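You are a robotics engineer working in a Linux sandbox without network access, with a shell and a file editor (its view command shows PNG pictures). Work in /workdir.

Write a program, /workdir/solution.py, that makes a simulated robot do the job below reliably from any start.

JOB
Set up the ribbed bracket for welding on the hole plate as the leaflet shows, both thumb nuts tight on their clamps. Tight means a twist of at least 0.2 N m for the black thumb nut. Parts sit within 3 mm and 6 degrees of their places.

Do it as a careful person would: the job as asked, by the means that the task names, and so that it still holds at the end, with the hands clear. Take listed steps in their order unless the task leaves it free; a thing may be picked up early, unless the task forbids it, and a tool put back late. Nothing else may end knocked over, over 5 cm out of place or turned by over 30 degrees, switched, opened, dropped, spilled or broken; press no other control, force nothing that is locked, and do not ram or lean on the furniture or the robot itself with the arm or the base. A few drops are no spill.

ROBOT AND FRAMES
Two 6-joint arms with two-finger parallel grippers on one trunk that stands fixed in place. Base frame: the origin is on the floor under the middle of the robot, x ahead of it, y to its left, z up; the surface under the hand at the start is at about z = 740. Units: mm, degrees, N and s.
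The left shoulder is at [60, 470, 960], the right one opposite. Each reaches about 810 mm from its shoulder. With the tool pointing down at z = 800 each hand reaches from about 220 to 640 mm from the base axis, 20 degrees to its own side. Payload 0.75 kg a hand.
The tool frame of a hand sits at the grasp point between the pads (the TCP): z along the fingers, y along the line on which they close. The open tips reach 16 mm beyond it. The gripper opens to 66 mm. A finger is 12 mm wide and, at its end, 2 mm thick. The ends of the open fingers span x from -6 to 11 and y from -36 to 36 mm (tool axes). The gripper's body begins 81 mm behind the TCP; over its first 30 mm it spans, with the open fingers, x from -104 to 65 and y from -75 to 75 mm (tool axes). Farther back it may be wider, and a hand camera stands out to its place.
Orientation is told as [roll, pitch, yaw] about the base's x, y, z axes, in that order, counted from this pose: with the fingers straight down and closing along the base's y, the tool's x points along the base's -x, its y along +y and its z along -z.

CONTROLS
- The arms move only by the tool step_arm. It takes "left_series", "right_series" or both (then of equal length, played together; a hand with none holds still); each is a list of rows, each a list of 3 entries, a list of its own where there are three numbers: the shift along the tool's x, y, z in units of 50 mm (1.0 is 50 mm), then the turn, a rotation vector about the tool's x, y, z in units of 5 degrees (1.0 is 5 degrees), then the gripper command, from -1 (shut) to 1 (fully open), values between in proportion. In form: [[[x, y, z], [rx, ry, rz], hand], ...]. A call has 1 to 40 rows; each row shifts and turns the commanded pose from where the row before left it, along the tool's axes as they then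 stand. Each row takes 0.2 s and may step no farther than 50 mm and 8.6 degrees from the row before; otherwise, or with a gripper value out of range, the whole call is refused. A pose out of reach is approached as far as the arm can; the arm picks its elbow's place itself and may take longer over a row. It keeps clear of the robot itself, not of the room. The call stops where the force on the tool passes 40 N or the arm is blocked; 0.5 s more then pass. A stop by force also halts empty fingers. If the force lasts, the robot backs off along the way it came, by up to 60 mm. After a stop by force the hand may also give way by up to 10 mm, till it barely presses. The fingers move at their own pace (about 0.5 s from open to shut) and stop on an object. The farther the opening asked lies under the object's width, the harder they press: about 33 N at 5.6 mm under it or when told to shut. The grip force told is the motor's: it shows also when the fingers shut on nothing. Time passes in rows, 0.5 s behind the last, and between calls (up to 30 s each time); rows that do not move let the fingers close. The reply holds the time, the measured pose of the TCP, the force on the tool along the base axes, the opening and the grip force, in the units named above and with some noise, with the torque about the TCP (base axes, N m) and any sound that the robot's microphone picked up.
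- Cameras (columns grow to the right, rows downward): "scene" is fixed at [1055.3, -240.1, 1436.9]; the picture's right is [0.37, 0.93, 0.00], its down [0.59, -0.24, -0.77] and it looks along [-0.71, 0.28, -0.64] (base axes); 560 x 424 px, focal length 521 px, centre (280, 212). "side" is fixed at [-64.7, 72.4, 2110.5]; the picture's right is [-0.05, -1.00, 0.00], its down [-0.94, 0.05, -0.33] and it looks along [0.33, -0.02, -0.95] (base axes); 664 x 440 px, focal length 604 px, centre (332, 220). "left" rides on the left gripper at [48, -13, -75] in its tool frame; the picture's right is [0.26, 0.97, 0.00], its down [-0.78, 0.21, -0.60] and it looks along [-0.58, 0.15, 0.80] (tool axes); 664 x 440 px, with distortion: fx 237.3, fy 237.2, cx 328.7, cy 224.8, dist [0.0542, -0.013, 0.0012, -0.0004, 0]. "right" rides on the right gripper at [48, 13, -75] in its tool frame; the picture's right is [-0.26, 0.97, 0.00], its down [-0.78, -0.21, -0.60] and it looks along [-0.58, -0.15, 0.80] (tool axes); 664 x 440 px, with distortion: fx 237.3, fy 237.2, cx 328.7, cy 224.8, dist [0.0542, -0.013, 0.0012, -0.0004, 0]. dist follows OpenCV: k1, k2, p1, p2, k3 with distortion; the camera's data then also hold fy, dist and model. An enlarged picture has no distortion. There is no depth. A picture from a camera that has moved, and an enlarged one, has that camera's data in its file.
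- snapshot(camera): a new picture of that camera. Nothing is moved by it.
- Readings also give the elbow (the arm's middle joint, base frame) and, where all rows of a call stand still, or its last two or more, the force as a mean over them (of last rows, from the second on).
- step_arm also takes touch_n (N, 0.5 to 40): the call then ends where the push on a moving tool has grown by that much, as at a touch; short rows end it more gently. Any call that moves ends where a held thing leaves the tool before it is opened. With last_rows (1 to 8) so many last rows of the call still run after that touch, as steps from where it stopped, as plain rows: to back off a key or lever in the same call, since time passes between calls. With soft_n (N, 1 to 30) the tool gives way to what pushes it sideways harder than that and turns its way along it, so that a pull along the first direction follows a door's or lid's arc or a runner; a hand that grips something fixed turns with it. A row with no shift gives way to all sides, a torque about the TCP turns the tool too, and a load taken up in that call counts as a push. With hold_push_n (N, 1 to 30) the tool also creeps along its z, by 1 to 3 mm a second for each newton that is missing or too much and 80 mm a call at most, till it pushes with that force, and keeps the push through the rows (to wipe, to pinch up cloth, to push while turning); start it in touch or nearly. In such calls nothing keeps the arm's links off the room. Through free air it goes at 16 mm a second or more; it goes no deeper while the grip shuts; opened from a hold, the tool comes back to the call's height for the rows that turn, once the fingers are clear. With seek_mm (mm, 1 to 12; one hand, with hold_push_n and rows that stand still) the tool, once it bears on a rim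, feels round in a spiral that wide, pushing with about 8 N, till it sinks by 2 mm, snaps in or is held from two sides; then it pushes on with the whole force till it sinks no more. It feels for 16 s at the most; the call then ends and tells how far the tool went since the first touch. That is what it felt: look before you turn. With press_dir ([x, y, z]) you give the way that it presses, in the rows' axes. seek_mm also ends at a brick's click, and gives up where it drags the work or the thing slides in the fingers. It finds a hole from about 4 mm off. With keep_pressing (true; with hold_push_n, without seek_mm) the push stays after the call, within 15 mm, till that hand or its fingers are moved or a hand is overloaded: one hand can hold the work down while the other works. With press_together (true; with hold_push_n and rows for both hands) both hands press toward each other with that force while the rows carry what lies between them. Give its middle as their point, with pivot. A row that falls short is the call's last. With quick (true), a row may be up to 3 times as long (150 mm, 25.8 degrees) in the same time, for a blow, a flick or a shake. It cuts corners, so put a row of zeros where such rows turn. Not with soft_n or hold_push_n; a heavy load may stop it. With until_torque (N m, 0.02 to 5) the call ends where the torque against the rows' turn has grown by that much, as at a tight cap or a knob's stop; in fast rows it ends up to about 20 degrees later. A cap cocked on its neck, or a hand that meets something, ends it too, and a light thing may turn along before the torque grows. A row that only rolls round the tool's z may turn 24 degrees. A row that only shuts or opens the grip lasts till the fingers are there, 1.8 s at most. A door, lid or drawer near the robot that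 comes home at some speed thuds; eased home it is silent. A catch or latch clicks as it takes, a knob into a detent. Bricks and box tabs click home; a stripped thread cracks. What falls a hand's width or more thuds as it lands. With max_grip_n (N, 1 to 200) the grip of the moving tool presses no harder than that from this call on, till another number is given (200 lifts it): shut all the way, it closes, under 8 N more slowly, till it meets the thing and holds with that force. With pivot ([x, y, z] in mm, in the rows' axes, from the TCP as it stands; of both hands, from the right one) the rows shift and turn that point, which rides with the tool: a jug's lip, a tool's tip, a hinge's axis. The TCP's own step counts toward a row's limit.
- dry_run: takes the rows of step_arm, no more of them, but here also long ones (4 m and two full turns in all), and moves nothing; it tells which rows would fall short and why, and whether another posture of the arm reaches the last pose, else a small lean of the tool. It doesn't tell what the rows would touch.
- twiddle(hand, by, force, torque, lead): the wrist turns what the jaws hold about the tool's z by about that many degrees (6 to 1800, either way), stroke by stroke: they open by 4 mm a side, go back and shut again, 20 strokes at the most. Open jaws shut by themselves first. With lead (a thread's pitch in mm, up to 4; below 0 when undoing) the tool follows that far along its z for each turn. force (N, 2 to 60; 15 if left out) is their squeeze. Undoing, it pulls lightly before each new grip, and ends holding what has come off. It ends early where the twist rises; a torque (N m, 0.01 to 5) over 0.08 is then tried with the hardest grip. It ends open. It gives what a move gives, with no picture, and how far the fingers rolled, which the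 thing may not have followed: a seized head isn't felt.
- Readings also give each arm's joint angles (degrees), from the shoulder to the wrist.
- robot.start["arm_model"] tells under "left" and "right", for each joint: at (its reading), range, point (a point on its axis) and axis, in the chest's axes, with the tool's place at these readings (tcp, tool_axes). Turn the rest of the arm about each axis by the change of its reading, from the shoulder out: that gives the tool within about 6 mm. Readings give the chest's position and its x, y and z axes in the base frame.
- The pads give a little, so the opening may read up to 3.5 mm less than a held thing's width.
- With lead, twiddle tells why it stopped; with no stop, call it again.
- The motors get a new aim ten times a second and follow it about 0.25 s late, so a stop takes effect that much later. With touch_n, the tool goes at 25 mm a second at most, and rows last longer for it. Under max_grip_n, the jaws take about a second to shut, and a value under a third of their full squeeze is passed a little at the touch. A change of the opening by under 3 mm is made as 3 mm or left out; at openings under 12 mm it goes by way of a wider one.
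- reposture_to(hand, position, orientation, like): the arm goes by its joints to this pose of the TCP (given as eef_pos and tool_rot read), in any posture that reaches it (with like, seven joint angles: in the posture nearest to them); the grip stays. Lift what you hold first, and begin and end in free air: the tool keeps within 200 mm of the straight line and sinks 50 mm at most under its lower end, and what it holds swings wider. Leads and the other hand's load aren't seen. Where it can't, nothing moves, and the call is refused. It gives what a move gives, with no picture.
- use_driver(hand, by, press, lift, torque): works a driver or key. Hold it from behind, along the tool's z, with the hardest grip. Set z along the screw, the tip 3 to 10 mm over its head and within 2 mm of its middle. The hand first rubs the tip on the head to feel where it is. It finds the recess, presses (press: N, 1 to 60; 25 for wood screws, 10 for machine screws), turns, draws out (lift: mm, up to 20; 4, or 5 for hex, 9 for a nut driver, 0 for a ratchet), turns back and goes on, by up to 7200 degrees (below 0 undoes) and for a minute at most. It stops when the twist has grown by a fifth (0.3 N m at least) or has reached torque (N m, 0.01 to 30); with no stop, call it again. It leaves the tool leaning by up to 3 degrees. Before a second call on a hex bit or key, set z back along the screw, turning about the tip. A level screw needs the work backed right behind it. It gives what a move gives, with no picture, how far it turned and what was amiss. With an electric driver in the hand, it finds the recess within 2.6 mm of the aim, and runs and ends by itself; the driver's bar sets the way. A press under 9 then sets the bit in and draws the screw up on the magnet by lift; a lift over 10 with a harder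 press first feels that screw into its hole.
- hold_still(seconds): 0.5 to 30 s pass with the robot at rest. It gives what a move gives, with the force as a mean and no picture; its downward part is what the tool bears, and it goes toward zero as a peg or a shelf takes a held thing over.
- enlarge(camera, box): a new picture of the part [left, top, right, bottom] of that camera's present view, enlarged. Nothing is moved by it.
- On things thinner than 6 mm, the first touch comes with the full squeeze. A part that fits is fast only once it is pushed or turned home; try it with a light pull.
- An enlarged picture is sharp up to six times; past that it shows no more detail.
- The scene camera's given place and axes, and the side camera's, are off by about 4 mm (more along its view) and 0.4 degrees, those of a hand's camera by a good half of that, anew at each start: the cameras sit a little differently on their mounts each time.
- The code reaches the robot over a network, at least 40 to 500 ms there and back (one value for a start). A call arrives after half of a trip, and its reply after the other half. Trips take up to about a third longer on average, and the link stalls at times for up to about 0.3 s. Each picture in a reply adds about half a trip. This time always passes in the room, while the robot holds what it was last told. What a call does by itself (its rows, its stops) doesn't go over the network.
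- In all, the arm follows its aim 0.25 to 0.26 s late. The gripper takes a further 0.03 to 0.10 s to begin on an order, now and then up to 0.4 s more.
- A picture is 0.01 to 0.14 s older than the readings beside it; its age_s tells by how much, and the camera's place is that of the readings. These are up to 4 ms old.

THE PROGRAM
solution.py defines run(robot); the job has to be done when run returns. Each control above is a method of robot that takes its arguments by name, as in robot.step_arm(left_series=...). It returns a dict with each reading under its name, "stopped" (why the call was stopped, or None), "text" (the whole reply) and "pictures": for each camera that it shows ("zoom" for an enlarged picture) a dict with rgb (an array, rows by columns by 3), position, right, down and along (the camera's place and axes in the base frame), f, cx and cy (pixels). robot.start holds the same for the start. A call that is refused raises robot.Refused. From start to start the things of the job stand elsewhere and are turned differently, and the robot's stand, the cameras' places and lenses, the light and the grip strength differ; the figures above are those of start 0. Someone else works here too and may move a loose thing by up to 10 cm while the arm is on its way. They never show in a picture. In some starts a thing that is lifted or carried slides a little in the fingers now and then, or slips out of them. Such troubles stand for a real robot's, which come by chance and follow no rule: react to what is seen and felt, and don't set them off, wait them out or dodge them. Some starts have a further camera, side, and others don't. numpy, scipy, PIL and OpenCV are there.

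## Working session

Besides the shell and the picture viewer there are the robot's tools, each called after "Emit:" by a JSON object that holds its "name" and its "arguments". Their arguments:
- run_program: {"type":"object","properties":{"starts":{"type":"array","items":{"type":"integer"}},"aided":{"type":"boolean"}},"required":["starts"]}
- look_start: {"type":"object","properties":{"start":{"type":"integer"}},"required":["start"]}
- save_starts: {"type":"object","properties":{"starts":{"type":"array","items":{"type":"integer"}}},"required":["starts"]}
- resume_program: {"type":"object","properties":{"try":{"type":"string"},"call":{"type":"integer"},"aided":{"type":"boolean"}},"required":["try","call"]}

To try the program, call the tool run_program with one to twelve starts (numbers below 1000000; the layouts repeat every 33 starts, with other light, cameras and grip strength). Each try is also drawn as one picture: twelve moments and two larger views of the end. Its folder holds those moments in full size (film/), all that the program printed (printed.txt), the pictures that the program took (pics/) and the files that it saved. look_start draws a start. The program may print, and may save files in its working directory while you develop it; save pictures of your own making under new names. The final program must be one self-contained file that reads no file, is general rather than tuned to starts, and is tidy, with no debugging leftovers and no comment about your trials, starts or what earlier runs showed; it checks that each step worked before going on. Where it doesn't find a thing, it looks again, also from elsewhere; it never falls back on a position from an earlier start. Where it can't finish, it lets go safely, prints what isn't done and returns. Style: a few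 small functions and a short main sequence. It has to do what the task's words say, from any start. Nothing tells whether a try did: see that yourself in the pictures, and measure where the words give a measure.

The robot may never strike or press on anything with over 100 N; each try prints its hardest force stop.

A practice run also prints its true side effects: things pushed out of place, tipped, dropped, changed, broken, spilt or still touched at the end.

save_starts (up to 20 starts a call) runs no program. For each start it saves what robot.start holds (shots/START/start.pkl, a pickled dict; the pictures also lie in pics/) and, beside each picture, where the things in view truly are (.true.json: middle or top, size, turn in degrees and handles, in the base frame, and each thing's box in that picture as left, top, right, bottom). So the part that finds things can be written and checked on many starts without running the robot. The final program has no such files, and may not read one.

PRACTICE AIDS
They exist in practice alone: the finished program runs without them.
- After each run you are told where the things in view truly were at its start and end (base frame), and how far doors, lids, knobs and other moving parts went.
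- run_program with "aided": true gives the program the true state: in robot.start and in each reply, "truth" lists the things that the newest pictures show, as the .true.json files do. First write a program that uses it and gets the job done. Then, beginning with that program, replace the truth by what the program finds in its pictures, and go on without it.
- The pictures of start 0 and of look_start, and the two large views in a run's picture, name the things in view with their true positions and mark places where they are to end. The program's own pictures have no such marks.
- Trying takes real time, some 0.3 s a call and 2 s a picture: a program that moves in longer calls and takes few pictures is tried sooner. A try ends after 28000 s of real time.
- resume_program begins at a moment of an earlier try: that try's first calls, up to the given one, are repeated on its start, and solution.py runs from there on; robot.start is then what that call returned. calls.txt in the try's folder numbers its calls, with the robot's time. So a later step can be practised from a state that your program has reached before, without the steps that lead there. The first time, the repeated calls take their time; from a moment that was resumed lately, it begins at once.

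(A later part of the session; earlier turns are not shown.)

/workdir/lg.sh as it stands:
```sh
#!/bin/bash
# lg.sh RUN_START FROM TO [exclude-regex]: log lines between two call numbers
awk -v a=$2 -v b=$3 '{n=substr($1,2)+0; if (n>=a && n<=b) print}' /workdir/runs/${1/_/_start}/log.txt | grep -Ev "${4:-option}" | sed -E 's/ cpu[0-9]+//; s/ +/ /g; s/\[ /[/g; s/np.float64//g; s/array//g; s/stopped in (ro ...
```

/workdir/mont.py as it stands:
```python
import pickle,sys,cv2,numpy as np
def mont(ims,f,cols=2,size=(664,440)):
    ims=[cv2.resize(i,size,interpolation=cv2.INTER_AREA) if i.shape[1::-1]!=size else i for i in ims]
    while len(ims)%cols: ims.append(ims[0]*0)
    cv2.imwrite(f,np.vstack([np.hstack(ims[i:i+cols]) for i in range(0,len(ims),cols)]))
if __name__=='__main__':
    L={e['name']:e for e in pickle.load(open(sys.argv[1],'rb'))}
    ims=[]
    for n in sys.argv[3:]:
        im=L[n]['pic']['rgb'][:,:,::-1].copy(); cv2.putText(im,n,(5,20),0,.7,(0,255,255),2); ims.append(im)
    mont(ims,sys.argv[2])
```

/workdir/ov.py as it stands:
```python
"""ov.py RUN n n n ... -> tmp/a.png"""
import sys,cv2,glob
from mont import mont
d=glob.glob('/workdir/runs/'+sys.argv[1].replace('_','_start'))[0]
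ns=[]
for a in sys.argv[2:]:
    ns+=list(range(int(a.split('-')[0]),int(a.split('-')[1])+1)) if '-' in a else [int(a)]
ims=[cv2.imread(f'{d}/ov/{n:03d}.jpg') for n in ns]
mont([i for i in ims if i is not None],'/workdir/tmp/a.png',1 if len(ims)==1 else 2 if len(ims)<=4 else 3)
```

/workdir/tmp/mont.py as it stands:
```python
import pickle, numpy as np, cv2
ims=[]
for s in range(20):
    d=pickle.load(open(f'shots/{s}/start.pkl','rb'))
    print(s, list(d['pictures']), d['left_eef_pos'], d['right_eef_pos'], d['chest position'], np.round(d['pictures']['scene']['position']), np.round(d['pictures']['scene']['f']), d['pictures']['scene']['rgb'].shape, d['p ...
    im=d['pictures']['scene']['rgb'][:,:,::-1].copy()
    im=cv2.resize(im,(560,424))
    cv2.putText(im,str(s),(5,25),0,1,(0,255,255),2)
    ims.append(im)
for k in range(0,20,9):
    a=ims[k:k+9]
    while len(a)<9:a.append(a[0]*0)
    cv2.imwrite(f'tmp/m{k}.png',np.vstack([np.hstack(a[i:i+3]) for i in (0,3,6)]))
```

```bash
cd /workdir; W=200 ./lg.sh 029_28 195 275 
```

```text
[195 t524] settle left 2 0.72 [0.41 -0.95 -0.12 -0.12 -0.14 -0.08]
[196 t525] gripped left 14.60 16 [-0.7 1.05 -0.19 0.16 0.22 0.03]
[198 t527] held locating pin #17 score 0.90 n114 [-0.35 -0.34 0. -0. -0.23 -0.07]
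[198 t527] held locating pin #18 score 0.91 n114 [-0.37 -0.39 0.03 0.03 -0.25 -0.13]
[198 t527] leg locating pin 1.53 fit
[200 t534] register left #19 score 0.78 n442 [0.15 -0.47 -0.06 0.04 -0.06 -0.06]
[200 t534] held locating pin #20 score 0.86 n113 [-0.4 0.61 0.06 -0.01 -0.01 0.04]
[200 t534] held locating pin #21 score 0.85 n113 [-0.46 0.66 0.1 -0.05 -0.05 0.06]
[200 t534] settle left 3 3.28 [0.76 -0.72 -8.17 -0.13 -0.13 -0. ]
[201 t537] settle left 2 1.06 [-0.74 0.82 -2.18 0.21 0.37 0.05]
[202 t538] settle left 1 0.70 [0.71 -0.36 1.74 0.09 0.08 0.03]
[203 t538] register left #22 score 0.76 n421 [-0.08 -0.09 0.05 0.01 -0.04 0.06]
[203 t538] held locating pin #23 score 0.87 n114 [-0.41 0.65 0.03 -0.02 -0.01 0.02]
[203 t538] held locating pin #24 score 0.87 n114 [-0.46 0.68 0.06 -0.04 -0.03 0.04]
[203 t538] settle left 3 0.72 [0.71 -0.48 1.8 0.09 0.04 -0. ]
[204 t541] sink locating pin 0.00 18.20 19.27 [-0.11 0.45 0.01 0.1 0.2 0. ]
[205 t543] sink locating pin 0.00 8.20 8.68 [-0.08 0.48 0.01 0.15 0.16 0. ]
[206 t545] sink locating pin 0.00 -1.80 -0.08 [0.13 0.36 0.01 0.08 0.24 0. ]
[211 t551] register left #25 score 0.74 n501 [-0.29 0.54 -0.49 0.06 -0.03 0. ]
[211 t551] confirm locating pin #26 score 0.85 n116 [-0.45 0.34 0.63 -0. -0.19 0. ]
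[211 t551] confirmed locating pin [0.64 0.66] 
[211 t551] CHECKPOINT locating pin call 211
[211 t551] plan locating pin 0.67 ('left', 'fit', ([0., 0., 40.]), 16, 20, 20)
[216 t561] close locating pin #27 score 0.86 n177 [0.98 -0.99 -0.33 -0.28 0.08 0. ]
[216 t561] settle left 3 4.77 [3.59 -3.76 -19.1 -0.62 -0.45 -0.13]
[217 t563] settle left 2 1.31 [-1.73 -0.66 -0.45 -0.12 0.37 -0.03]
[218 t565] settle left 1 0.54 [0.6 -0.43 0.74 0.01 -0.32 -0.14]
[218 t565] settle left 3 14.70 [0.6 -0.43 -22.07 0.01 -0.32 -0.14]
[219 t567] settle left 2 1.46 [2.1 -0.05 1.2 0.02 -0.33 0.05]
[220 t568] settle left 1 1.62 [1.81 -1.39 1.31 -0.36 -0.34 -0. ]
[221 t570] settle left 0 0.61 [0.36 -0.57 -0.92 -0.1 -0.12 -0.1 ]
[222 t571] gripped left 14.90 16 [0.15 0.1 1.54 0.11 0.11 0.22]
[224 t573] held locating pin #28 score 0.89 n116 [0. 0.19 0.93 -0.65 0.17 0.07]
[224 t573] held locating pin #29 score 0.90 n116 [-0.04 0.18 0.97 -0.65 0.14 0.14]
[224 t573] leg locating pin 0.33 fit
[226 t580] register left #30 score 0.75 n478 [0.59 -0.07 0.96 -0.17 -0.14 0.08]
[226 t580] held locating pin #31 score 0.72 n115 [0.81 0.21 0.22 -0.51 0.61 0.08]
[226 t580] held locating pin #32 score 0.72 n114 [1.09 0.24 -0.02 -0.52 0.82 0.12]
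[226 t580] settle left 3 3.13 [0.14 0.43 -7.72 -0.38 -0.74 0. ]
[227 t582] settle left 2 0.95 [-1.07 -0.54 1.92 -0.18 0.05 -0.07]
[228 t582] register left #33 score 0.73 n427 [0.17 -0.14 0.04 -0.01 -0.01 0.03]
[228 t582] held locating pin #34 score 0.75 n113 [0.47 0.17 0.51 -0.45 0.52 0.04]
[228 t582] held locating pin #35 score 0.75 n113 [0.37 0.17 0.62 -0.46 0.47 0.07]
[228 t582] settle left 3 0.80 [-0.61 -0.62 1.65 -0.25 0.12 0. ]
[229 t585] sink locating pin 0.00 18.35 18.95 [0.19 -0.14 0. 0.03 0.1 -0. ]
[230 t587] sink locating pin 0.00 8.35 9.45 [0.03 0.13 0. -0. 0.01 -0. ]
[231 t589] sink locating pin 0.00 -1.65 0.15 [0.05 0. -0. -0.03 -0.07 -0. ]
[236 t595] register left #36 score 0.79 n475 [-0.17 0.06 -0.05 0. 0.04 -0.06]
[236 t595] confirm locating pin #37 score 0.78 n120 [-0.02 0.01 0.17 -0.01 0.01 0. ]
[236 t595] confirmed locating pin [0.02 0.17] 
[236 t595] CHECKPOINT copper plate call 236
[236 t595] plan copper plate 2.94 ('right', 'fit', ([0., 0., 2.]), 56, 26, 30)
[239 t605] close copper plate #38 score 0.75 n467 [0.07 -0.05 -1.5 0.5 0.04 -0. ]
[239 t605] settle right 3 7.07 [0.02 -0.47 -28.39 0.61 0.07 -0.48]
[240 t608] settle right 2 0.59 [-0.89 -0.36 -0.58 -0. -0.17 -0.19]
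[240 t608] settle right 3 12.85 [-0.89 -0.36 -19.28 -0. -0.17 -0.19]
[241 t610] settle right 2 0.36 [0.05 0.55 0.23 -0.02 -0.19 0.14]
[242 t612] gripped right 55.90 56 [0.08 -0.63 -0.31 0.14 0.1 -0.09]
[244 t614] held copper plate #39 score 0.77 n328 [-0.27 -0.03 0.29 0.03 0.55 0.07]
[244 t614] held copper plate #40 score 0.78 n327 [-0.22 -0.06 0.28 0.02 0.74 0.06]
[244 t614] leg copper plate 2.23 fit
[246 t619] register right #41 score 0.66 n605 [0.04 0.14 -0.7 -0.03 -0.02 -0. ]
[246 t619] held copper plate #42 score 0.54 n362 [-0.7 0.63 -1.9 -4.23 -0.13 0.48]
[246 t619] held copper plate #43 score 0.82 n396 [-0.1 1.51 -5.88 -7.45 0.14 -0.04]
[246 t619] settle right 3 6.72 [1.12 -2.49 -5.13 7.48 0.14 0.17]
[247 t622] STOPPED step_arm stopped in row 2 (right hand): the held thing left the tool; the commanded pose is now the measured one
[247 t622] CAUGHT the copper plate slipped out of the fingers
[247 t622] MISHAP the copper plate slipped out of the fingers 
```

```bash
cd /workdir; W=220 ./lg.sh 029_28 276 700 "settle" | head -100; python3 ov.py 029_28 40 43 44 45 46 47
```

```text
[311 t761] option copper plate 0.28 [-146.62 227.51 -15.41] [0.1 0.06 0.99]
[311 t761] option copper plate 0.28 [-146.54 228.37 -14.72] [0.15 0.03 0.99]
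[311 t761] option copper plate 0.28 [-146.61 227.49 -15.14] [0.09 0.07 0.99]
[311 t761] option copper plate 0.23 [-135.76 266.97 -20.35] [-0.02 -0.04 1. ]
[311 t761] option copper plate 0.21 [15.41 360.27 -19.61] [0.02 0.01 1. ]
[311 t761] option copper plate 0.20 [-16.66 217.88 -13.13] [0.01 -0.21 0.98]
[311 t761] option copper plate 0.17 [25.73 217.66 -15.84] [-0.02 -0.16 0.99]
[311 t761] option copper plate 0.28 [-146.59 227.5 -15.14] [0.09 0.07 0.99]
[311 t761] option copper plate 0.28 [-146.64 227.44 -15.43] [0.1 0.06 0.99]
[311 t761] option copper plate 0.27 [-146.56 228.25 -15.11] [0.14 0.02 0.99]
[311 t761] option copper plate 0.23 [-135.69 268.44 -20.5 ] [-0.01 -0.02 1. ]
[311 t761] option copper plate 0.21 [15.53 360.28 -19.6 ] [0.02 0.01 1. ]
[311 t761] option copper plate 0.18 [-17.33 217.73 -13.87] [0.04 -0.2 0.98]
[311 t761] option copper plate 0.17 [25.52 217.56 -15.52] [-0.03 -0.17 0.98]
[311 t761] option copper plate 0.16 [-22.58 360.7 -21.8 ] [0. 0. 1.]
[311 t761] option copper plate 0.28 [-146.54 228.55 -14.36] [0.17 0.03 0.99]
[311 t761] option copper plate 0.28 [-146.64 227.5 -15.49] [0.1 0.06 0.99]
[311 t761] option copper plate 0.28 [-146.53 227.61 -14.72] [0.09 0.07 0.99]
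[311 t761] option copper plate 0.22 [-135.72 268.65 -20.67] [-0.01 -0.02 1. ]
[311 t761] option copper plate 0.22 [-5.1 75.95 35.43] [0.04 -0.03 1. ]
[311 t761] option copper plate 0.21 [15.3 360.3 -19.83] [0.01 0.01 1. ]
[311 t761] option copper plate 0.20 [-16.16 217.87 -13.34] [-0. -0.21 0.98]
[311 t761] option copper plate 0.11 [-21.31 340.93 30.95] [-0.04 0.01 1. ]
[311 t761] found [('copper plate', [-147.0, 229.0, -14.0]), ('foot plate', [-16.0, -310.0, -11.0]), ('strap clamp', [-168.0, 114.0, -9.0]), ('strap clamp', [111.0, 136.0, -14.0]), ('thumb nut', [70.0, -209.0, -16.0]), ('
[311 t761] plan copper plate 4.64 ('left', 'fit', ([0., 0., 2.]), 56, 20, 20)
[314 t779] close copper plate #44 score 0.46 n234 [1.14 1.46 0.7 -4.91 2.96 -0.92]
[314 t779] close copper plate #45 score 0.33 n292 [2.06 32.67 -23.85 -2.11 1.9 -0.66]
[314 t779] MISHAP the copper plate is not where it was seen 
[322 t796] option copper plate 0.39 [-135.64 229.28 -29.88] [0.15 -0.01 0.99]
[322 t796] option copper plate 0.25 [-135.68 266.31 -32.08] [0.09 0. 1. ]
[322 t796] option copper plate 0.25 [-140.91 227.03 -20.13] [0.18 0.08 0.98]
[322 t796] option copper plate 0.22 [-134.47 144.15 -16.91] [0. -0.02 1. ]
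[322 t796] option copper plate 0.22 [-134.49 144.08 -16.83] [0. -0.02 1. ]
[322 t796] option copper plate 0.22 [-135.85 131.1 -30.99] [0.11 0.03 0.99]
[322 t796] option copper plate 0.21 [-135.97 131.01 -30.51] [0.11 0.04 0.99]
[322 t796] option copper plate 0.40 [-135.61 229.34 -30.04] [0.15 -0.01 0.99]
[322 t796] option copper plate 0.37 [-135.87 228.04 -28.97] [0.18 -0. 0.98]
[322 t796] option copper plate 0.23 [-146.49 121.71 -9.99] [0.19 0.01 0.98]
[322 t796] option copper plate 0.20 [-135.97 119.69 -18.95] [0.03 0.13 0.99]
[322 t796] option copper plate 0.19 [-136.97 266.5 -28.77] [0.13 -0.06 0.99]
[322 t796] option copper plate 0.16 [-146.83 121.52 -10.84] [0.2 0.11 0.97]
[322 t796] plan copper plate 6.57 ('left', 'fit', ([7., 0., 2.]), 56, 21, 20)
[324 t804] close copper plate #46 score 0.37 n387 [-1.57 3.62 -10.11 -7.43 -1.82 2.44]
[324 t804] close copper plate #47 score 0.39 n594 [-9.26 22.21 -28.61 -1.51 -7.73 0.15]
[324 t804] MISHAP the copper plate is not where it was seen 
[332 t820] option copper plate 0.32 [-136.4 228.3 -30.77] [0.11 0. 0.99]
[332 t820] option copper plate 0.28 [-136.42 227.7 -30.17] [0.12 0.01 0.99]
[332 t820] option copper plate 0.27 [-146.1 228.05 -6.89] [0.02 -0. 1. ]
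[332 t820] option copper plate 0.24 [-136.24 266.6 -29.12] [0.18 0.01 0.98]
[332 t820] option copper plate 0.19 [-135.25 133.5 -19.72] [-0.02 0.12 0.99]
[332 t820] option copper plate 0.29 [-136.42 227.44 -30.21] [0.12 0.01 0.99]
[332 t820] option copper plate 0.27 [-146.14 228.17 -6.86] [0.03 -0. 1. ]
[332 t820] option copper plate 0.23 [-136.23 266.67 -29.21] [0.18 0.01 0.98]
[332 t820] option copper plate 0.23 [-141.21 227.49 -19.63] [0.19 0.08 0.98]
[332 t820] option copper plate 0.20 [-135.91 265.45 -26.49] [-0. -0.02 1. ]
[332 t820] plan copper plate 6.95 ('left', 'fit', ([0., 0., 2.]), 56, 25, 25)
[334 t830] close copper plate #48 score 0.31 n587 [-1.77 8.7 -26.93 0.88 2.36 -0.1 ]
[334 t830] close copper plate #49 score 0.27 n563 [-1.72 -31.16 -26.43 3.41 2.31 -0.5 ]
[334 t830] MISHAP the copper plate is not where it was seen 
[342 t844] option copper plate 0.35 [-135.21 228.52 -30.58] [0.18 0. 0.98]
[342 t844] option copper plate 0.32 [-135.25 228.95 -30.97] [0.11 -0. 0.99]
[342 t844] option copper plate 0.28 [-135.31 266.94 -30.13] [0.18 -0. 0.98]
[342 t844] option copper plate 0.26 [-134.95 175.89 -25.87] [-0.16 -0. 0.99]
[342 t844] option copper plate 0.25 [-135.18 262.02 -31.61] [0.07 -0.03 1. ]
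[342 t844] option copper plate 0.24 [-134.91 266.56 -27.25] [0. 0.01 1. ]
[342 t844] option copper plate 0.21 [-135.25 132.84 -31.73] [0.13 0.02 0.99]
[342 t844] option copper plate 0.19 [-137.41 120.1 -27.24] [0.17 0.05 0.98]
[342 t844] option copper plate 0 [0. 0. 2.] [0. 0. 1.]
[342 t844] option copper plate 0.34 [-135.3 228.12 -29.99] [0.19 0.01 0.98]
[342 t844] option copper plate 0.32 [-135.23 228.85 -30.07] [0.1 0. 0.99]
[342 t844] option copper plate 0.27 [-135.26 263.85 -30.48] [0.17 0. 0.98]
[342 t844] option copper plate 0.26 [-135. 175.41 -25.79] [-0.16 0. 0.99]
[342 t844] option copper plate 0.26 [-134.84 264.42 -26.35] [0.03 -0.05 1. ]
[342 t844] option copper plate 0.22 [-134.68 264.3 -23.21] [0.05 -0.14 0.99]
[342 t844] option copper plate 0.20 [-135.63 119.45 -28.2 ] [0.19 0.04 0.98]
[342 t844] option copper plate 0.16 [-148.56 121.59 -3.48] [0.24 0.13 0.96]
[342 t844] option copper plate 0 [0. 0. 2.] [0. 0. 1.]
[342 t844] plan copper plate inf None
[342 t844] MISHAP no hand can take the copper plate 
[350 t888] option copper plate 0.31 [-135.21 228.39 -29.98] [0.15 0.02 0.99]
[350 t888] option copper plate 0.28 [-134.97 266.89 -30.22] [0.19 0. 0.98]
[350 t888] option copper plate 0.27 [-134.78 175.07 -24.86] [-0.17 0.01 0.98]
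[350 t888] option copper plate 0.25 [-134.65 264.31 -27.13] [0.06 -0.08 1. ]
[350 t888] option copper plate 0.25 [-134.6 265.19 -26.83] [0. -0.05 1. ]
[350 t888] option copper plate 0.23 [-145.48 265.2 -7.41] [0.04 -0.07 1. ]
[350 t888] option copper plate 0.22 [-134.75 132.24 -32.41] [0.12 0. 0.99]
[350 t888] option copper plate 0.22 [-133.37 121.66 -24.13] [-0.02 0.04 1. ]
[350 t888] option copper plate 0 [0. 0. 2.] [0. 0. 1.]
[350 t888] option copper plate 0.32 [-135.18 228.28 -29.96] [0.16 0.02 0.99]
[350 t888] option copper plate 0.28 [-134.96 267.39 -30.41] [0.18 0.01 0.98]
[350 t888] option copper plate 0.28 [-134.7 175.13 -25.38] [-0.17 -0.01 0.98]
[350 t888] option copper plate 0.25 [-134.58 265.09 -26.85] [0. -0.06 1. ]
[350 t888] option copper plate 0.25 [-134.66 264.66 -27.42] [0.06 -0.07 1. ]
[350 t888] option copper plate 0.25 [-134.81 140.43 -31.79] [0.13 0. 0.99]
[350 t888] option copper plate 0.23 [-145.37 263.26 -8.27] [0.03 -0.08 1. ]
[350 t888] option copper plate 0.21 [-133.21 133.54 -13.64] [-0. 0.04 1. ]
[350 t888] option copper plate 0 [0. 0. 2.] [0. 0. 1.]
[350 t888] plan copper plate 6.33 ('left', 'fit', ([7., 0., 2.]), 56, 30, 30)
[352 t896] close copper plate #50 score 0.29 n593 [-3.51 8.24 -28.09 2.4 2.02 -0.14]
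[352 t896] close copper plate #51 score 0.34 n573 [-3.96 15.1 -30.51 2.83 1.64 -0.22]
```

View /workdir/tmp/a.png

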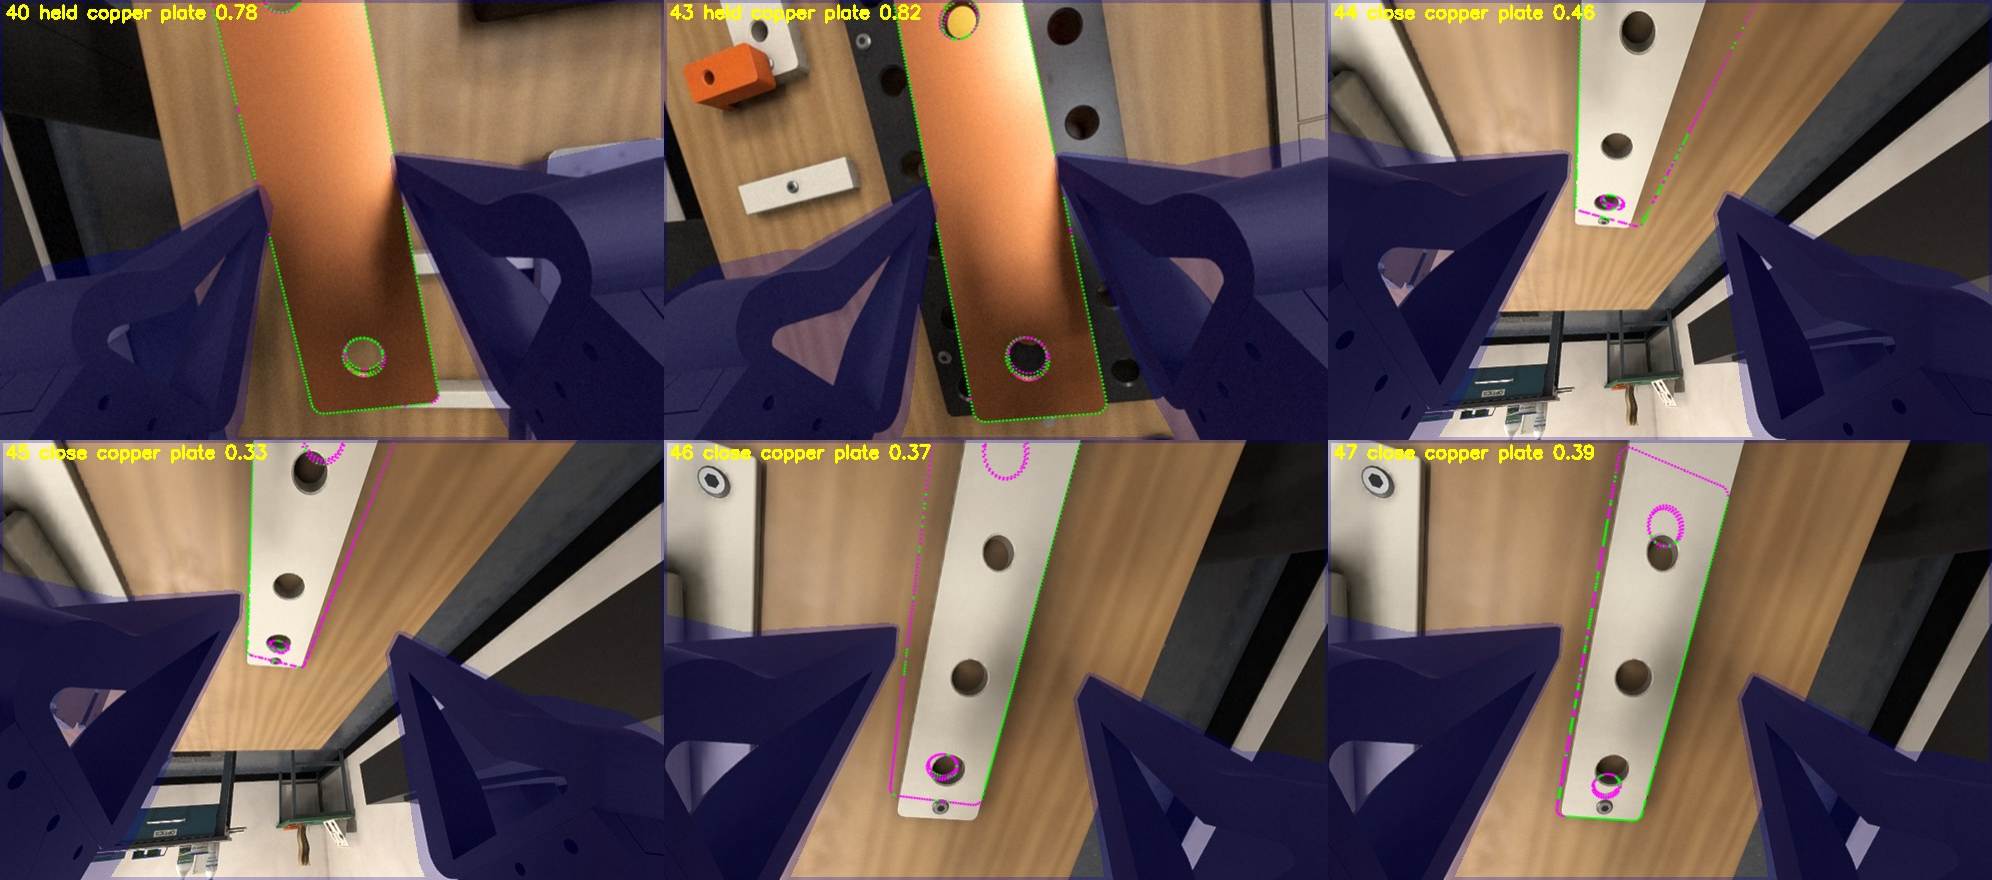

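```bash
cd /workdir; ls runs | sed 's/_start.*//' | uniq -c | tail -20; for f in runs/02[0-9]_start*/log.txt; do grep -E "MISHAP.*slipped" $f | sed -E "s#^#$(basename $(dirname $f)) #; s/ cpu[0-9]+//; s/ +/ /g; s/np.float64//g; s/array//g" | cut -c1-200; done
```

```text
      1 011
      3 012
      2 013
      1 014
      1 015
      2 016
      1 017
     10 018
      1 019
      2 020
      4 021
      4 022
     12 023
      8 024
      9 025
      9 026
      1 027
      1 028
      9 029
      1 made
024_start12 [392 t865] MISHAP the thumb nut slipped out of the fingers <[-83, 185, -17] y-169.0 t0> <[0, -125, 29] y17.0 t0>
024_start12 [409 t898] MISHAP the thumb nut slipped out of the fingers <[-83, 185, -17] y-169.0 t0> <[0, -125, 29] y13.0 t0>
024_start12 [432 t952] MISHAP the thumb nut slipped out of the fingers <[-83, 185, -17] y-169.0 t0> <[0, -125, 29] y12.0 t0>
024_start12 [472 t1034] MISHAP the thumb nut slipped out of the fingers <[-83, 185, -17] y-169.0 t0> <[0, -125, 29] y9.0 t0>
024_start12 [488 t1066] MISHAP the thumb nut slipped out of the fingers <[-83, 185, -17] y-169.0 t0> <[0, -125, 29] y44.0 t0>
024_start17 [182 t354] MISHAP the strap clamp slipped out of the fingers <[0, -115, 11] y-90.0 t0> <[-38, 206, -9] y-3.0 t180>
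024_start4 [87 t181] MISHAP the locating pin slipped out of the fingers <[-88, 252, 1] y-41.0 t1> <[0, -75, 1] y80.0 t0>
024_start4 [199 t361] MISHAP the strap clamp slipped out of the fingers <[-340, 191, -707] y29.0 t90> <[0, -116, 11] y-89.0 t0>
024_start6 [373 t798] MISHAP the thumb nut slipped out of the fingers <[0, 125, 29] y-46.0 t0> <[0, -125, 29] y25.0 t0>
024_start6 [398 t854] MISHAP the thumb nut slipped out of the fingers <[0, 125, 29] y-50.0 t0> <[0, -125, 29] y25.0 t0>
024_start6 [653 t1361] MISHAP the rib slipped out of the fingers <[58, 356, 5] y0.0 t0> <[58, 312, 5] y0.0 t0> <[-125, -15, 0] y-1.0 t180> <[0, -48, 34] y-180.0 t0>
024_start8 [436 t874] MISHAP the thumb nut slipped out of the fingers <[0, -125, 29] y-98.0 t0> <[0, 125, 29] y-5.0 t0>
024_start8 [467 t949] MISHAP the thumb nut slipped out of the fingers <[0, -125, 29] y-98.0 t0> <[0, 125, 29] y-95.0 t0>
024_start8 [498 t1028] MISHAP the thumb nut slipped out of the fingers <[0, -125, 29] y-98.0 t0> <[0, 125, 29] y-98.0 t0>
024_start8 [529 t1102] MISHAP the thumb nut slipped out of the fingers <[0, -125, 29] y-98.0 t0> <[0, 125, 29] y-101.0 t0>
024_start8 [612 t1273] MISHAP the thumb nut slipped out of the fingers <[0, -125, 29] y-98.0 t0> <[0, 125, 29] y-106.0 t0>
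024_start9 [109 t214] MISHAP the copper plate slipped out of the fingers <[-147, -280, -13] y-93.0 t0>
024_start9 [289 t581] MISHAP the thumb nut slipped out of the fingers <[-140, -50, -17] y98.0 t0> <[0, -125, 29] y134.0 t0>
025_start14 [671 t1280] MISHAP the rib slipped out of the fingers <[58, 356, 5] y0.0 t0> <[58, 312, 5] y0.0 t0> <[58, 268, 5] y0.0 t0> <[54, 224, 5] y0.0 t0>
026_start14 [265 t511] MISHAP the strap clamp slipped out of the fingers <[-131, -86, -18] y49.0 t11> <[0, -115, 11] y-90.0 t0>
026_start14 [331 t648] MISHAP the thumb nut slipped out of the fingers <[115, 186, -17] y68.0 t0> <[-58, -122, 8] y22.0 t180>
026_start5 [211 t475] MISHAP the strap clamp slipped out of the fingers <[0, -116, 11] y-90.0 t0> <[-112, 95, -18] y-120.0 t11>
026_start5 [566 t1326] MISHAP the top plate slipped out of the fingers <[74, -200, -4] y-105.0 t7>
029_start22 [285 t556] MISHAP the strap clamp slipped out of the fingers 
029_start22 [774 t1487] MISHAP the weld boss slipped out of the fingers 
029_start25 [148 t301] MISHAP the copper plate slipped out of the fingers 
029_start25 [672 t1227] MISHAP the top plate slipped out of the fingers 
029_start28 [247 t622] MISHAP the copper plate slipped out of the fingers 
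```

```bash
cd /workdir; cat src/c_vision.py; cat src/z_debug.py
```

```text
# ---------------------------------------------------------------- pictures and model fitting

BINS = 8
RANDOM = np.random.default_rng(1)


class View:
    """An undistorted picture, where it was taken from, and which of it the robot's blocks (sets of corners) hide."""

    def __init__(self, picture, pose, blocks=()):
        self.rgb, self.pose = picture["rgb"], pose
        self.f, self.centre = picture["f"], np.array([picture["cx"], picture["cy"]]) - 0.5
        self.image = cv2.GaussianBlur(np.log(self.rgb.astype(np.float32) + 30), (0, 0), 0.9)
        self.clear, self.maps = self.mask(blocks, 2 + int(self.f / 80)), {}

    def mask(self, blocks, rim):
        """A picture of 0 where the blocks are, with a rim of so many pixels, and of 1 elsewhere."""
        mask = np.pad(np.ones(np.subtract(self.rgb.shape[:2], 6), np.uint8), 3)
        for corners in blocks:
            if apply(inv(self.pose), corners)[:, 2].min() > 5:
                hull = cv2.convexHull(self.pixels(corners).astype(np.int32))
                cv2.polylines(cv2.fillConvexPoly(mask, hull, 0), [hull], True, 0, rim)
        return mask

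    def pixels(self, points):
        local = apply(inv(self.pose), points)
        return local[..., :2] / np.maximum(local[..., 2:], 1.0) * self.f + self.centre

    def index(self, pixels):
        rows, cols = self.clear.shape
        return (pixels[..., 1] + 0.5).clip(0, rows - 1).astype(int), (pixels[..., 0] + 0.5).clip(0, cols - 1).astype(int)

    def sees(self, points):
        return self.clear[self.index(self.pixels(points))] > 0

    def colours(self, points):
        return np.exp(self.image[self.index(self.pixels(points))]) - 29

    def scale(self, point):
        """Pixels to the mm."""
        return self.f / norm(point - self.pose[:3, 3])

    def edge_map(self, slack):
        """For each direction, how clear an edge lies within slack pixels: 0 to 255."""
        if 0 not in self.maps:
            dx, dy = cv2.Sobel(self.image, -1, 1, 0) / 8, cv2.Sobel(self.image, -1, 0, 1) / 8
            xx, xy, yy = (cv2.GaussianBlur((a * b).mean(2), (0, 0), 0.8) for a, b in ((dx, dx), (dx, dy), (dy, dy)))
            power = np.sqrt(np.hypot(xx - yy, 2 * xy))
            sharp = np.maximum(power - cv2.GaussianBlur(power, (0, 0), 2.5) - 0.4 * np.median(power), 0)
            twice = np.arctan2(2 * xy, xx - yy)
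            clarity = 255 * sharp / (sharp + 0.006) * self.clear
            self.maps[0] = [(clarity * np.maximum(np.cos(twice - 2 * np.pi * k / BINS), 0) ** 2).astype(np.uint8) for k in range(BINS)]
        if slack not in self.maps:
            disc = cv2.getStructuringElement(cv2.MORPH_ELLIPSE, (2 * slack - 1,) * 2)
            self.maps[slack] = np.stack([cv2.GaussianBlur(cv2.dilate(m, disc), (0, 0), 0.6 * slack) for m in self.maps[0]])
        return self.maps[slack]

    def nearest_edges(self, pixels, normals, reach):
        """Offset along the normal to the nearest edge, and that edge's strength from 0 to 1."""
        steps = np.arange(-reach - 4, reach + 4.1, 0.5)
        lines = pixels[:, None] + steps[:, None] * normals[:, None]
        across = normals[:, None, ::-1] * [1, -1]
        profile = sum(cv2.remap(self.image, (lines + k * across).astype(np.float32), None, cv2.INTER_LINEAR,
                                borderMode=cv2.BORDER_REPLICATE) for k in (-1.5, 0, 1.5)) / 3
        slope = np.sqrt(((profile[:, 2:] - profile[:, :-2]) ** 2).mean(2))
        left, mid, right = slope[:, 6:-8], slope[:, 7:-7], slope[:, 8:-6]
        sharp = np.maximum(mid - np.minimum(slope[:, 1:-13], slope[:, 13:-1]) - 0.002, 0)
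        strength = sharp / (sharp + 0.008) * ((mid >= left) & (mid > right))
        offsets = steps[8:-8] + 0.25 * (left - right) / np.minimum(left - 2 * mid + right, -1e-9)
        best = np.argmax(strength * np.exp(-(steps[8:-8] / reach) ** 2), axis=1)
        rows = np.arange(len(pixels))
        return offsets[rows, best].clip(-reach, reach), strength[rows, best]


def visible_edges(view, bodies, others=(), most=1200):
    """Points, pixels and picture normals of those edges of the bodies (shape, pose) that the view should show."""
    eye, found = view.pose[:3, 3], []
    for shape, pose in bodies:
        edges, local_eye = shape.edges, apply(inv(pose), eye)
        sight = local_eye - edges[:, :3]
        first, second = (sight * edges[:, 6:9]).sum(1) > 0, (sight * edges[:, 9:12]).sum(1) > 0
        edges = edges[np.where(edges[:, 12] > 0, first | second, first ^ second)]
        lifted = edges[:, :3] + 0.3 * unit(edges[:, 6:9] + edges[:, 9:12])
        found.append(np.c_[apply(pose, edges[:, :3]), edges[:, 3:6] @ pose[:3, :3].T, apply(pose, lifted)])
    found = np.vstack(found)
    pixels = view.pixels(found[:, :3])
    along = view.pixels(found[:, :3] + found[:, 3:6]) - pixels
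    length = norm(along, axis=1)
    keep = np.flatnonzero((view.clear[view.index(pixels)] > 0) & (RANDOM.random(len(found)) < length / min(1.5, np.median(length))))
    keep = thinned(keep, 2 * most)
    for shape, pose in [*bodies, *others]:
        keep = keep[~shape.hides(pose, found[keep, 6:], eye)]
    keep = thinned(keep, most)
    return found[keep, :3], pixels[keep], unit(along[keep])[:, ::-1] * [1, -1]


def thinned(items, most):
    return items[np.linspace(0, len(items) - 1, min(most, len(items))).astype(int)]


def direction_bins(normals):
    return np.round(np.arctan2(normals[..., 1], normals[..., 0]) / np.pi * BINS).astype(int) % BINS


def pixel_rates(view, points, about, spread):
    """How the points' pixels move with each column of spread, a step (shift, rotation vector) of one sigma."""
    moves = spread[:3].T + np.cross(np.radians(spread[3:].T), (points - about)[:, None])
    return (view.pixels(points[:, None] + 0.01 * moves) - view.pixels(points)[:, None]) / 0.01


def search_steps(view, pixels, normals, rates):
    """The few steps, in sigmas, that lay the most edge samples on edges: a coarse-to-fine random search."""
    size, bins = rates.shape[1], direction_bins(normals)
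    flat = rates.transpose(1, 0, 2).reshape(size, -1).astype(np.float32)
    metric = flat @ flat.T / len(pixels)
    width = np.sqrt(np.trace(metric))
    steps = np.vstack([np.zeros(size), RANDOM.normal(size=(int(np.clip(6 * width ** 2, 200, 2500)), size)) * 1.2])
    for slack in [s for s in (13, 8, 5, 3, 2, 1) if s <= max(2.0, width / 2.5)]:
        for _ in range(2):
            spots = pixels.astype(np.float32) + (steps.astype(np.float32) @ flat).reshape(len(steps), -1, 2)
            scores = view.edge_map(slack)[(bins, *view.index(spots))].mean(1) / 255 - 0.004 * (steps ** 2).sum(1)
            best = distinct(steps[np.argsort(-scores)[:250]], metric, slack, 8)
            jitter = np.linalg.cholesky(inv(metric * size / slack ** 2 + 2 * np.eye(size)))
            steps = np.vstack([best, *(b + RANDOM.normal(size=(70, size)) @ jitter.T for b in best)])
    return best[:3]


def distinct(steps, metric, apart, count):
    kept = []
    while len(steps) and len(kept) < count:
        kept.append(steps[0])
        away = steps - steps[0]
        steps = steps[((away @ metric) * away).sum(1) > apart ** 2]
    return np.array(kept)


class Fit:
    """A step in sigmas of a spread, the weight (inverse covariance) that backs it, and the share of edges confirmed."""

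    def __init__(self, about, spread, step=np.zeros(6), weight=np.eye(6), score=0.0, count=0):
        self.about, self.spread, self.step, self.weight, self.score, self.count = about, spread, step, weight, score, count
        self.motion = motion(spread @ step, about)


def share_confirmed(pixels, normals, confirmed):
    """The mean over edge samples: edges that fall together count once, and it takes edges that run in all directions."""
    weights = 1 / cKDTree(pixels).query_ball_point(pixels, max(3, 24 * norm(pixels.std(0)) / len(pixels)), return_length=True)
    share, facing = np.average(confirmed, weights=weights), (circle(2)[:20:3] @ normals.T) ** 4 * weights / weights.sum()
    return min(share, 0.2 + ((facing @ confirmed + 0.03 * share) / (facing.sum(1) + 0.03)).min())


def settle_fit(view, bodies, others, about, spread, step):
    """Least squares on the nearest edges, from the given step in sigmas."""
    for reach in (3.0, 2.0):
        moved = motion(spread @ step, about)
        points, _, normals = visible_edges(view, [(shape, moved @ pose) for shape, pose in bodies], others)
        if len(points) < 12:
            return Fit(about, spread)
        points = apply(inv(moved), points)
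        for _ in range(3):
            now = apply(motion(spread @ step, about), points)
            offsets, strength = view.nearest_edges(view.pixels(now), normals, reach)
            rates = (pixel_rates(view, now, about + spread[:3] @ step, spread) * normals[:, None]).sum(2)
            trust = strength / (1 + (offsets / (0.35 * reach)) ** 2) ** 2 * min(1, 300 / len(points))
            weight = (rates.T * trust) @ rates + np.eye(6)
            step = step + np.linalg.solve(weight, (rates.T * trust) @ offsets - step)
    score = share_confirmed(view.pixels(now), normals, strength * np.exp(-offsets ** 2))
    return Fit(about, spread, step, weight, score - 0.002 * step @ step, len(points))


def fit(view, bodies, about, spread, others=()):
    """Move the bodies as one, within the doubt given as spread about a point, till their edges lie on the picture's."""
    points, pixels, normals = visible_edges(view, bodies, others, most=200)
    if len(points) < 12:
        return Fit(about, spread)
    steps = search_steps(view, pixels, normals, pixel_rates(view, points, about, spread))
    return max((settle_fit(view, bodies, others, about, spread, step) for step in steps), key=lambda f: f.score)


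def fused(fits):
    """What fits of the same thing in different views tell together."""
    weight = sum(f.weight - np.eye(6) for f in fits) + np.eye(6)
    step = np.linalg.solve(weight, sum(f.weight @ f.step for f in fits))
    return Fit(fits[0].about, fits[0].spread, step, weight, np.mean([f.score for f in fits]), sum(f.count for f in fits))


def sweep(view, shape, attitudes, spots, cell):
    """Lay the shape in each attitude on each of the spots, a cell apart; the best (score, pose) of each neighbourhood."""
    tiles = spots[:, :2] // (30 + shape.radius) @ [1000, 1]
    found = []
    for tile in np.unique(tiles):
        near = spots[tiles == tile]
        centre = near.mean(0)
        edge_map = view.edge_map(min((2, 3, 5, 8, 13), key=lambda s: abs(s - 0.7 * cell * view.scale(centre))))
        options = []
        for attitude in attitudes:
            points, _, normals = visible_edges(view, [(shape, shift(*centre) @ attitude)], most=80)
            if len(points) >= 12:
                bins, index = direction_bins(normals), view.index(view.pixels(points + (near - centre)[:, None]))
                scores = (edge_map[(bins, *index)] - 0.4 * edge_map[(bins - BINS // 2, *index)]).mean(1) / 255
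                options.append((scores.max(), shift(*near[scores.argmax()]) @ attitude))
        found += sorted(options, key=lambda option: -option[0])[:2]
    return sorted(found, key=lambda option: -option[0])


def grid(low, high, cell, z=0.0):
    x, y = np.meshgrid(*(np.arange(a, b, cell) for a, b in zip(low, high)))
    return np.c_[x.ravel(), y.ravel(), np.full(x.size, z)]


def camera_pose(picture):
    return frame(Rotation.from_matrix(np.c_[picture["right"], picture["down"], picture["along"]]).as_matrix(), picture["position"])


def picture_of(robot, camera, pose, points):
    """An enlarged picture that takes in the points, from the camera that stands at the pose."""
    lens, local = robot.start["pictures"][camera], apply(inv(pose), points)
    size = np.array(lens["rgb"].shape[1::-1])
    pixels = (local[:, :2] / np.maximum(local[:, 2:], 1.0) * lens["f"] * 1.02 + [lens["cx"], lens["cy"]]).clip(0, size)
    half = size / 2 * np.clip(((np.ptp(pixels, axis=0) + 16) / size).max(), 1 / 6, 1)
    centre = np.clip((pixels.min(0) + pixels.max(0)) / 2, half, size - half)
    return robot.enlarge(camera=camera, box=[round(v) for v in (*(centre - half), *(centre + half))])["pictures"]["zoom"]


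# ================================================================ development only
import os, pickle, time, traceback
cv2.setNumThreads(1)
LOG, TRACE, DEV = [], [], dict(n=0, robot=None, draw=True)


def say(*a):
    r = DEV["robot"]
    text = " ".join(np.array2string(np.asarray(x), precision=2, suppress_small=True, max_line_width=200).replace("\n", "") if isinstance(x, np.ndarray)
                    else f"{x:.2f}" if isinstance(x, float) else str(x) for x in a)
    with open("log.txt", "a") as f:
        f.write(f"[{r.calls if r else 0} t{r.t if r else 0:.0f} cpu{time.process_time():.0f}] {text}\n")


def overlay(view, bodies, others=()):
    im = view.rgb[:, :, ::-1].copy()
    im[view.clear == 0] = im[view.clear == 0] * 0.75 + np.array([40, 0, 0])
    state = RANDOM.bit_generator.state
    pts, px, n = visible_edges(view, bodies, others, 900)
    RANDOM.bit_generator.state = state
    if len(px):
        o, s = view.nearest_edges(px, n, 2.0)
        for p, oo, ss in zip(px, o, s):
            cv2.circle(im, tuple((p * 16).astype(int)), 9, (0, 255, 0) if ss > .3 and abs(oo) < .8 else (255, 0, 255), -1, cv2.LINE_AA, 4)
    return im


def note(what, *a):
    if len(a) > 2 and isinstance(a[1], Fit):
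        name, found, view, bodies, *others = a
        DEV["n"] += 1
        say(what, name, f"#{DEV['n']} score {found.score:.2f} n{found.count}", found.spread @ found.step)
        if DEV["draw"]:
            im = overlay(view, [(s, found.motion @ p) for s, p in bodies], others[0] if others else ())
            cv2.putText(im, f"{DEV['n']} {what} {name} {found.score:.2f}", (5, 18), 0, .6, (0, 255, 255), 2)
            os.makedirs("ov", exist_ok=True)
            cv2.imwrite(f"ov/{DEV['n']:03d}.jpg", im, [cv2.IMWRITE_JPEG_QUALITY, 88])
    else:
        say(what, *a)


def trace(arm, before, path, free):
    TRACE.append(dict(arm=arm.name, before=before, path=path, free=free, q=arm.q, load=arm.load, trim=arm.trim.copy(),
                      force=arm.force, t=DEV["robot"].t))


def truth(kind):
    r = DEV["robot"]
    key = kind.name.split()[0 if "plate" in kind.name else -1]
    return " ".join(f"<{np.subtract(t['centre'], r.origin).round().astype(int).tolist()} y{t.get('yaw')} t{t.get('tilt')}>" for t in r.truth or [] if key in t["name"])


import ctypes, fcntl
LIBC, real_identify = ctypes.CDLL("libc.so.6"), identify


def identify(*a):
    while not DEV.get("lock") and DEV["robot"]:
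        for k in range(3):
            f = open(f"/tmp/slot{k}", "w")
            try:
                fcntl.flock(f, fcntl.LOCK_EX | fcntl.LOCK_NB)
                DEV["lock"] = f
                break
            except OSError:
                f.close()
        else:
            LIBC.malloc_trim(0)
            import select
            select.select([], [], [], 1.0)
    return real_identify(*a)


MOST_FAILURES = 7
real_prepare, real_install, RealCell = prepare, install, Cell


def Cell(robot):
    return restore(robot) if resuming(robot) else RealCell(robot)


def install(cell, kind, place):
    if not any(part.kind is kind and part.place is not None and np.allclose(part.place, place) for part in cell.parts):
        checkpoint(cell, kind.name)
        try:
            real_install(cell, kind, place)
        except Mishap as mishap:
            if kind not in (NUT, RIB, BOSS, CLAMP) or not DEV.get("go on", True):
                raise
            say("SKIPPED", mishap)
            print("SKIPPED", mishap)
            recover(cell, True)
            for part in cell.parts:
                part.failures = 0
                if part.kind is kind and part.place is None and part.pose is not None and engaged(part, place):
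                    part.place = place
        if resuming(cell.robot):
            raise Mishap("the resumed step is over")


real_screw = screw


def screw(cell, arm, place, degrees):
    real_screw(cell, arm, place, degrees)
    if resuming(cell.robot):
        raise EOFError("resumed step over")


def prepare(cell):
    if not resuming(cell.robot):
        real_prepare(cell)


class Recorder:
    """Passes calls on and keeps the replies, so that a try can be replayed without the robot."""

    def __init__(self, robot, calls=0):
        self.inner, self.start, self.Refused, self.calls, self.t, self.truth = robot, robot.start, robot.Refused, calls, 0, None
        self.file, self.origin = open("replies.pkl", "wb"), np.zeros(3)
        self.keep("start", {}, robot.start)

    def keep(self, name, args, reply):
        slim = dict(reply)
        slim["pictures"] = {k: dict(p, rgb=cv2.imencode(".png", p["rgb"], [cv2.IMWRITE_PNG_COMPRESSION, 1])[1]) for k, p in reply.get("pictures", {}).items()}
        pickle.dump((name, args, slim), self.file)
        self.file.flush()
        self.t = reply.get("t", self.t)
        self.truth = reply.get("truth") or self.truth
        for t in self.truth or []:
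            if "web" in t["name"] and not self.origin.any():
                self.origin = np.r_[np.add(t["centre"][:2], (20, -290)), 765]

    def __getattr__(self, name):
        def call(**args):
            if DEV.get("lock"):
                DEV.pop("lock").close()
            LIBC.malloc_trim(0)
            reply = getattr(self.inner, name)(**args)
            self.calls += 1
            self.keep(name, args, reply)
            if reply.get("stopped"):
                say("STOPPED", name, reply["stopped"])
            for line in reply.get("text", "").splitlines():
                if "sound" in line or "heard" in line or "out of reach" in line:
                    say("SOUND", line)
            return reply
        return call


def develop(body):
    def run(robot):
        DEV["robot"] = robot = Recorder(robot)
        try:
            body(robot)
        except Exception:
            say(traceback.format_exc())
            print(traceback.format_exc()[-600:])
        pickle.dump(TRACE, open("trace.pkl", "wb"))
        say("end")
    return run


ARM_STATE = "base command hold first_hold errors covariance trim opening load checked_at in_step mount told_mount".split()


def checkpoint(cell, label):
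    r = DEV["robot"]
    kinds = {k.name: k for k, _ in LEAFLET}
    state = dict(t=r.t, pos=cell.arms[0].reading[:3, 3] + cell.arms[1].reading[:3, 3], lenses=cell.robot.start["pictures"],
                 arms=[dict({k: getattr(a, k) for k in ARM_STATE}, part=a.part and cell.parts.index(a.part),
                            grasp=a.grasp and dict(a.grasp.__dict__)) for a in cell.arms],
                 parts=[(p.pose, p.place, p.failures, p.tight) for p in cell.parts], label=label, last=[p.last_pose for p in cell.parts], origin=r.origin)
    state["lenses"] = {k: dict(p, rgb=np.zeros(p["rgb"].shape[:2] + (0,))) for k, p in state["lenses"].items()}
    pickle.dump(state, open(f"state_{r.t:.1f}.pkl", "wb"))
    say("CHECKPOINT", label, "call", r.calls)
    pickle.dump(TRACE, open("trace.pkl", "wb"))


def resuming(robot):
    return robot.start["t"] > 1


def restore(robot):
    import glob
    where = np.add(robot.start["left_eef_pos"], robot.start["right_eef_pos"])
    files = [f for f in glob.glob("/workdir/runs/*/state_*.pkl") if abs(float(f.split("state_")[1][:-4]) - robot.start["t"]) < 3]
    states = [pickle.load(open(f, "rb")) for f in sorted(files, key=lambda f: -os.path.getmtime(f))]
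    state = min(states, key=lambda s: round(norm(s["pos"] - where), 1))
    say("RESUMED", state["label"], state["t"], robot.start["t"], norm(state["pos"] - where))
    robot.start = dict(robot.start, pictures=state["lenses"])
    cell = RealCell(robot)
    for p, (p.pose, p.place, p.failures, p.tight) in zip(cell.parts, state["parts"]):
        pass
    for arm, s in zip(cell.arms, state["arms"]):
        arm.__dict__.update(s)
        arm.part = None if s["part"] is None else cell.parts[s["part"]]
        if s["grasp"]:
            arm.grasp = copy.copy(PIN.grasps[0])
            arm.grasp.__dict__.update(s["grasp"])
    for p, last in zip(cell.parts, state.get("last", [])):
        p.last_pose = last
    DEV["state"], robot.origin = state, state["origin"]
    return cell
```

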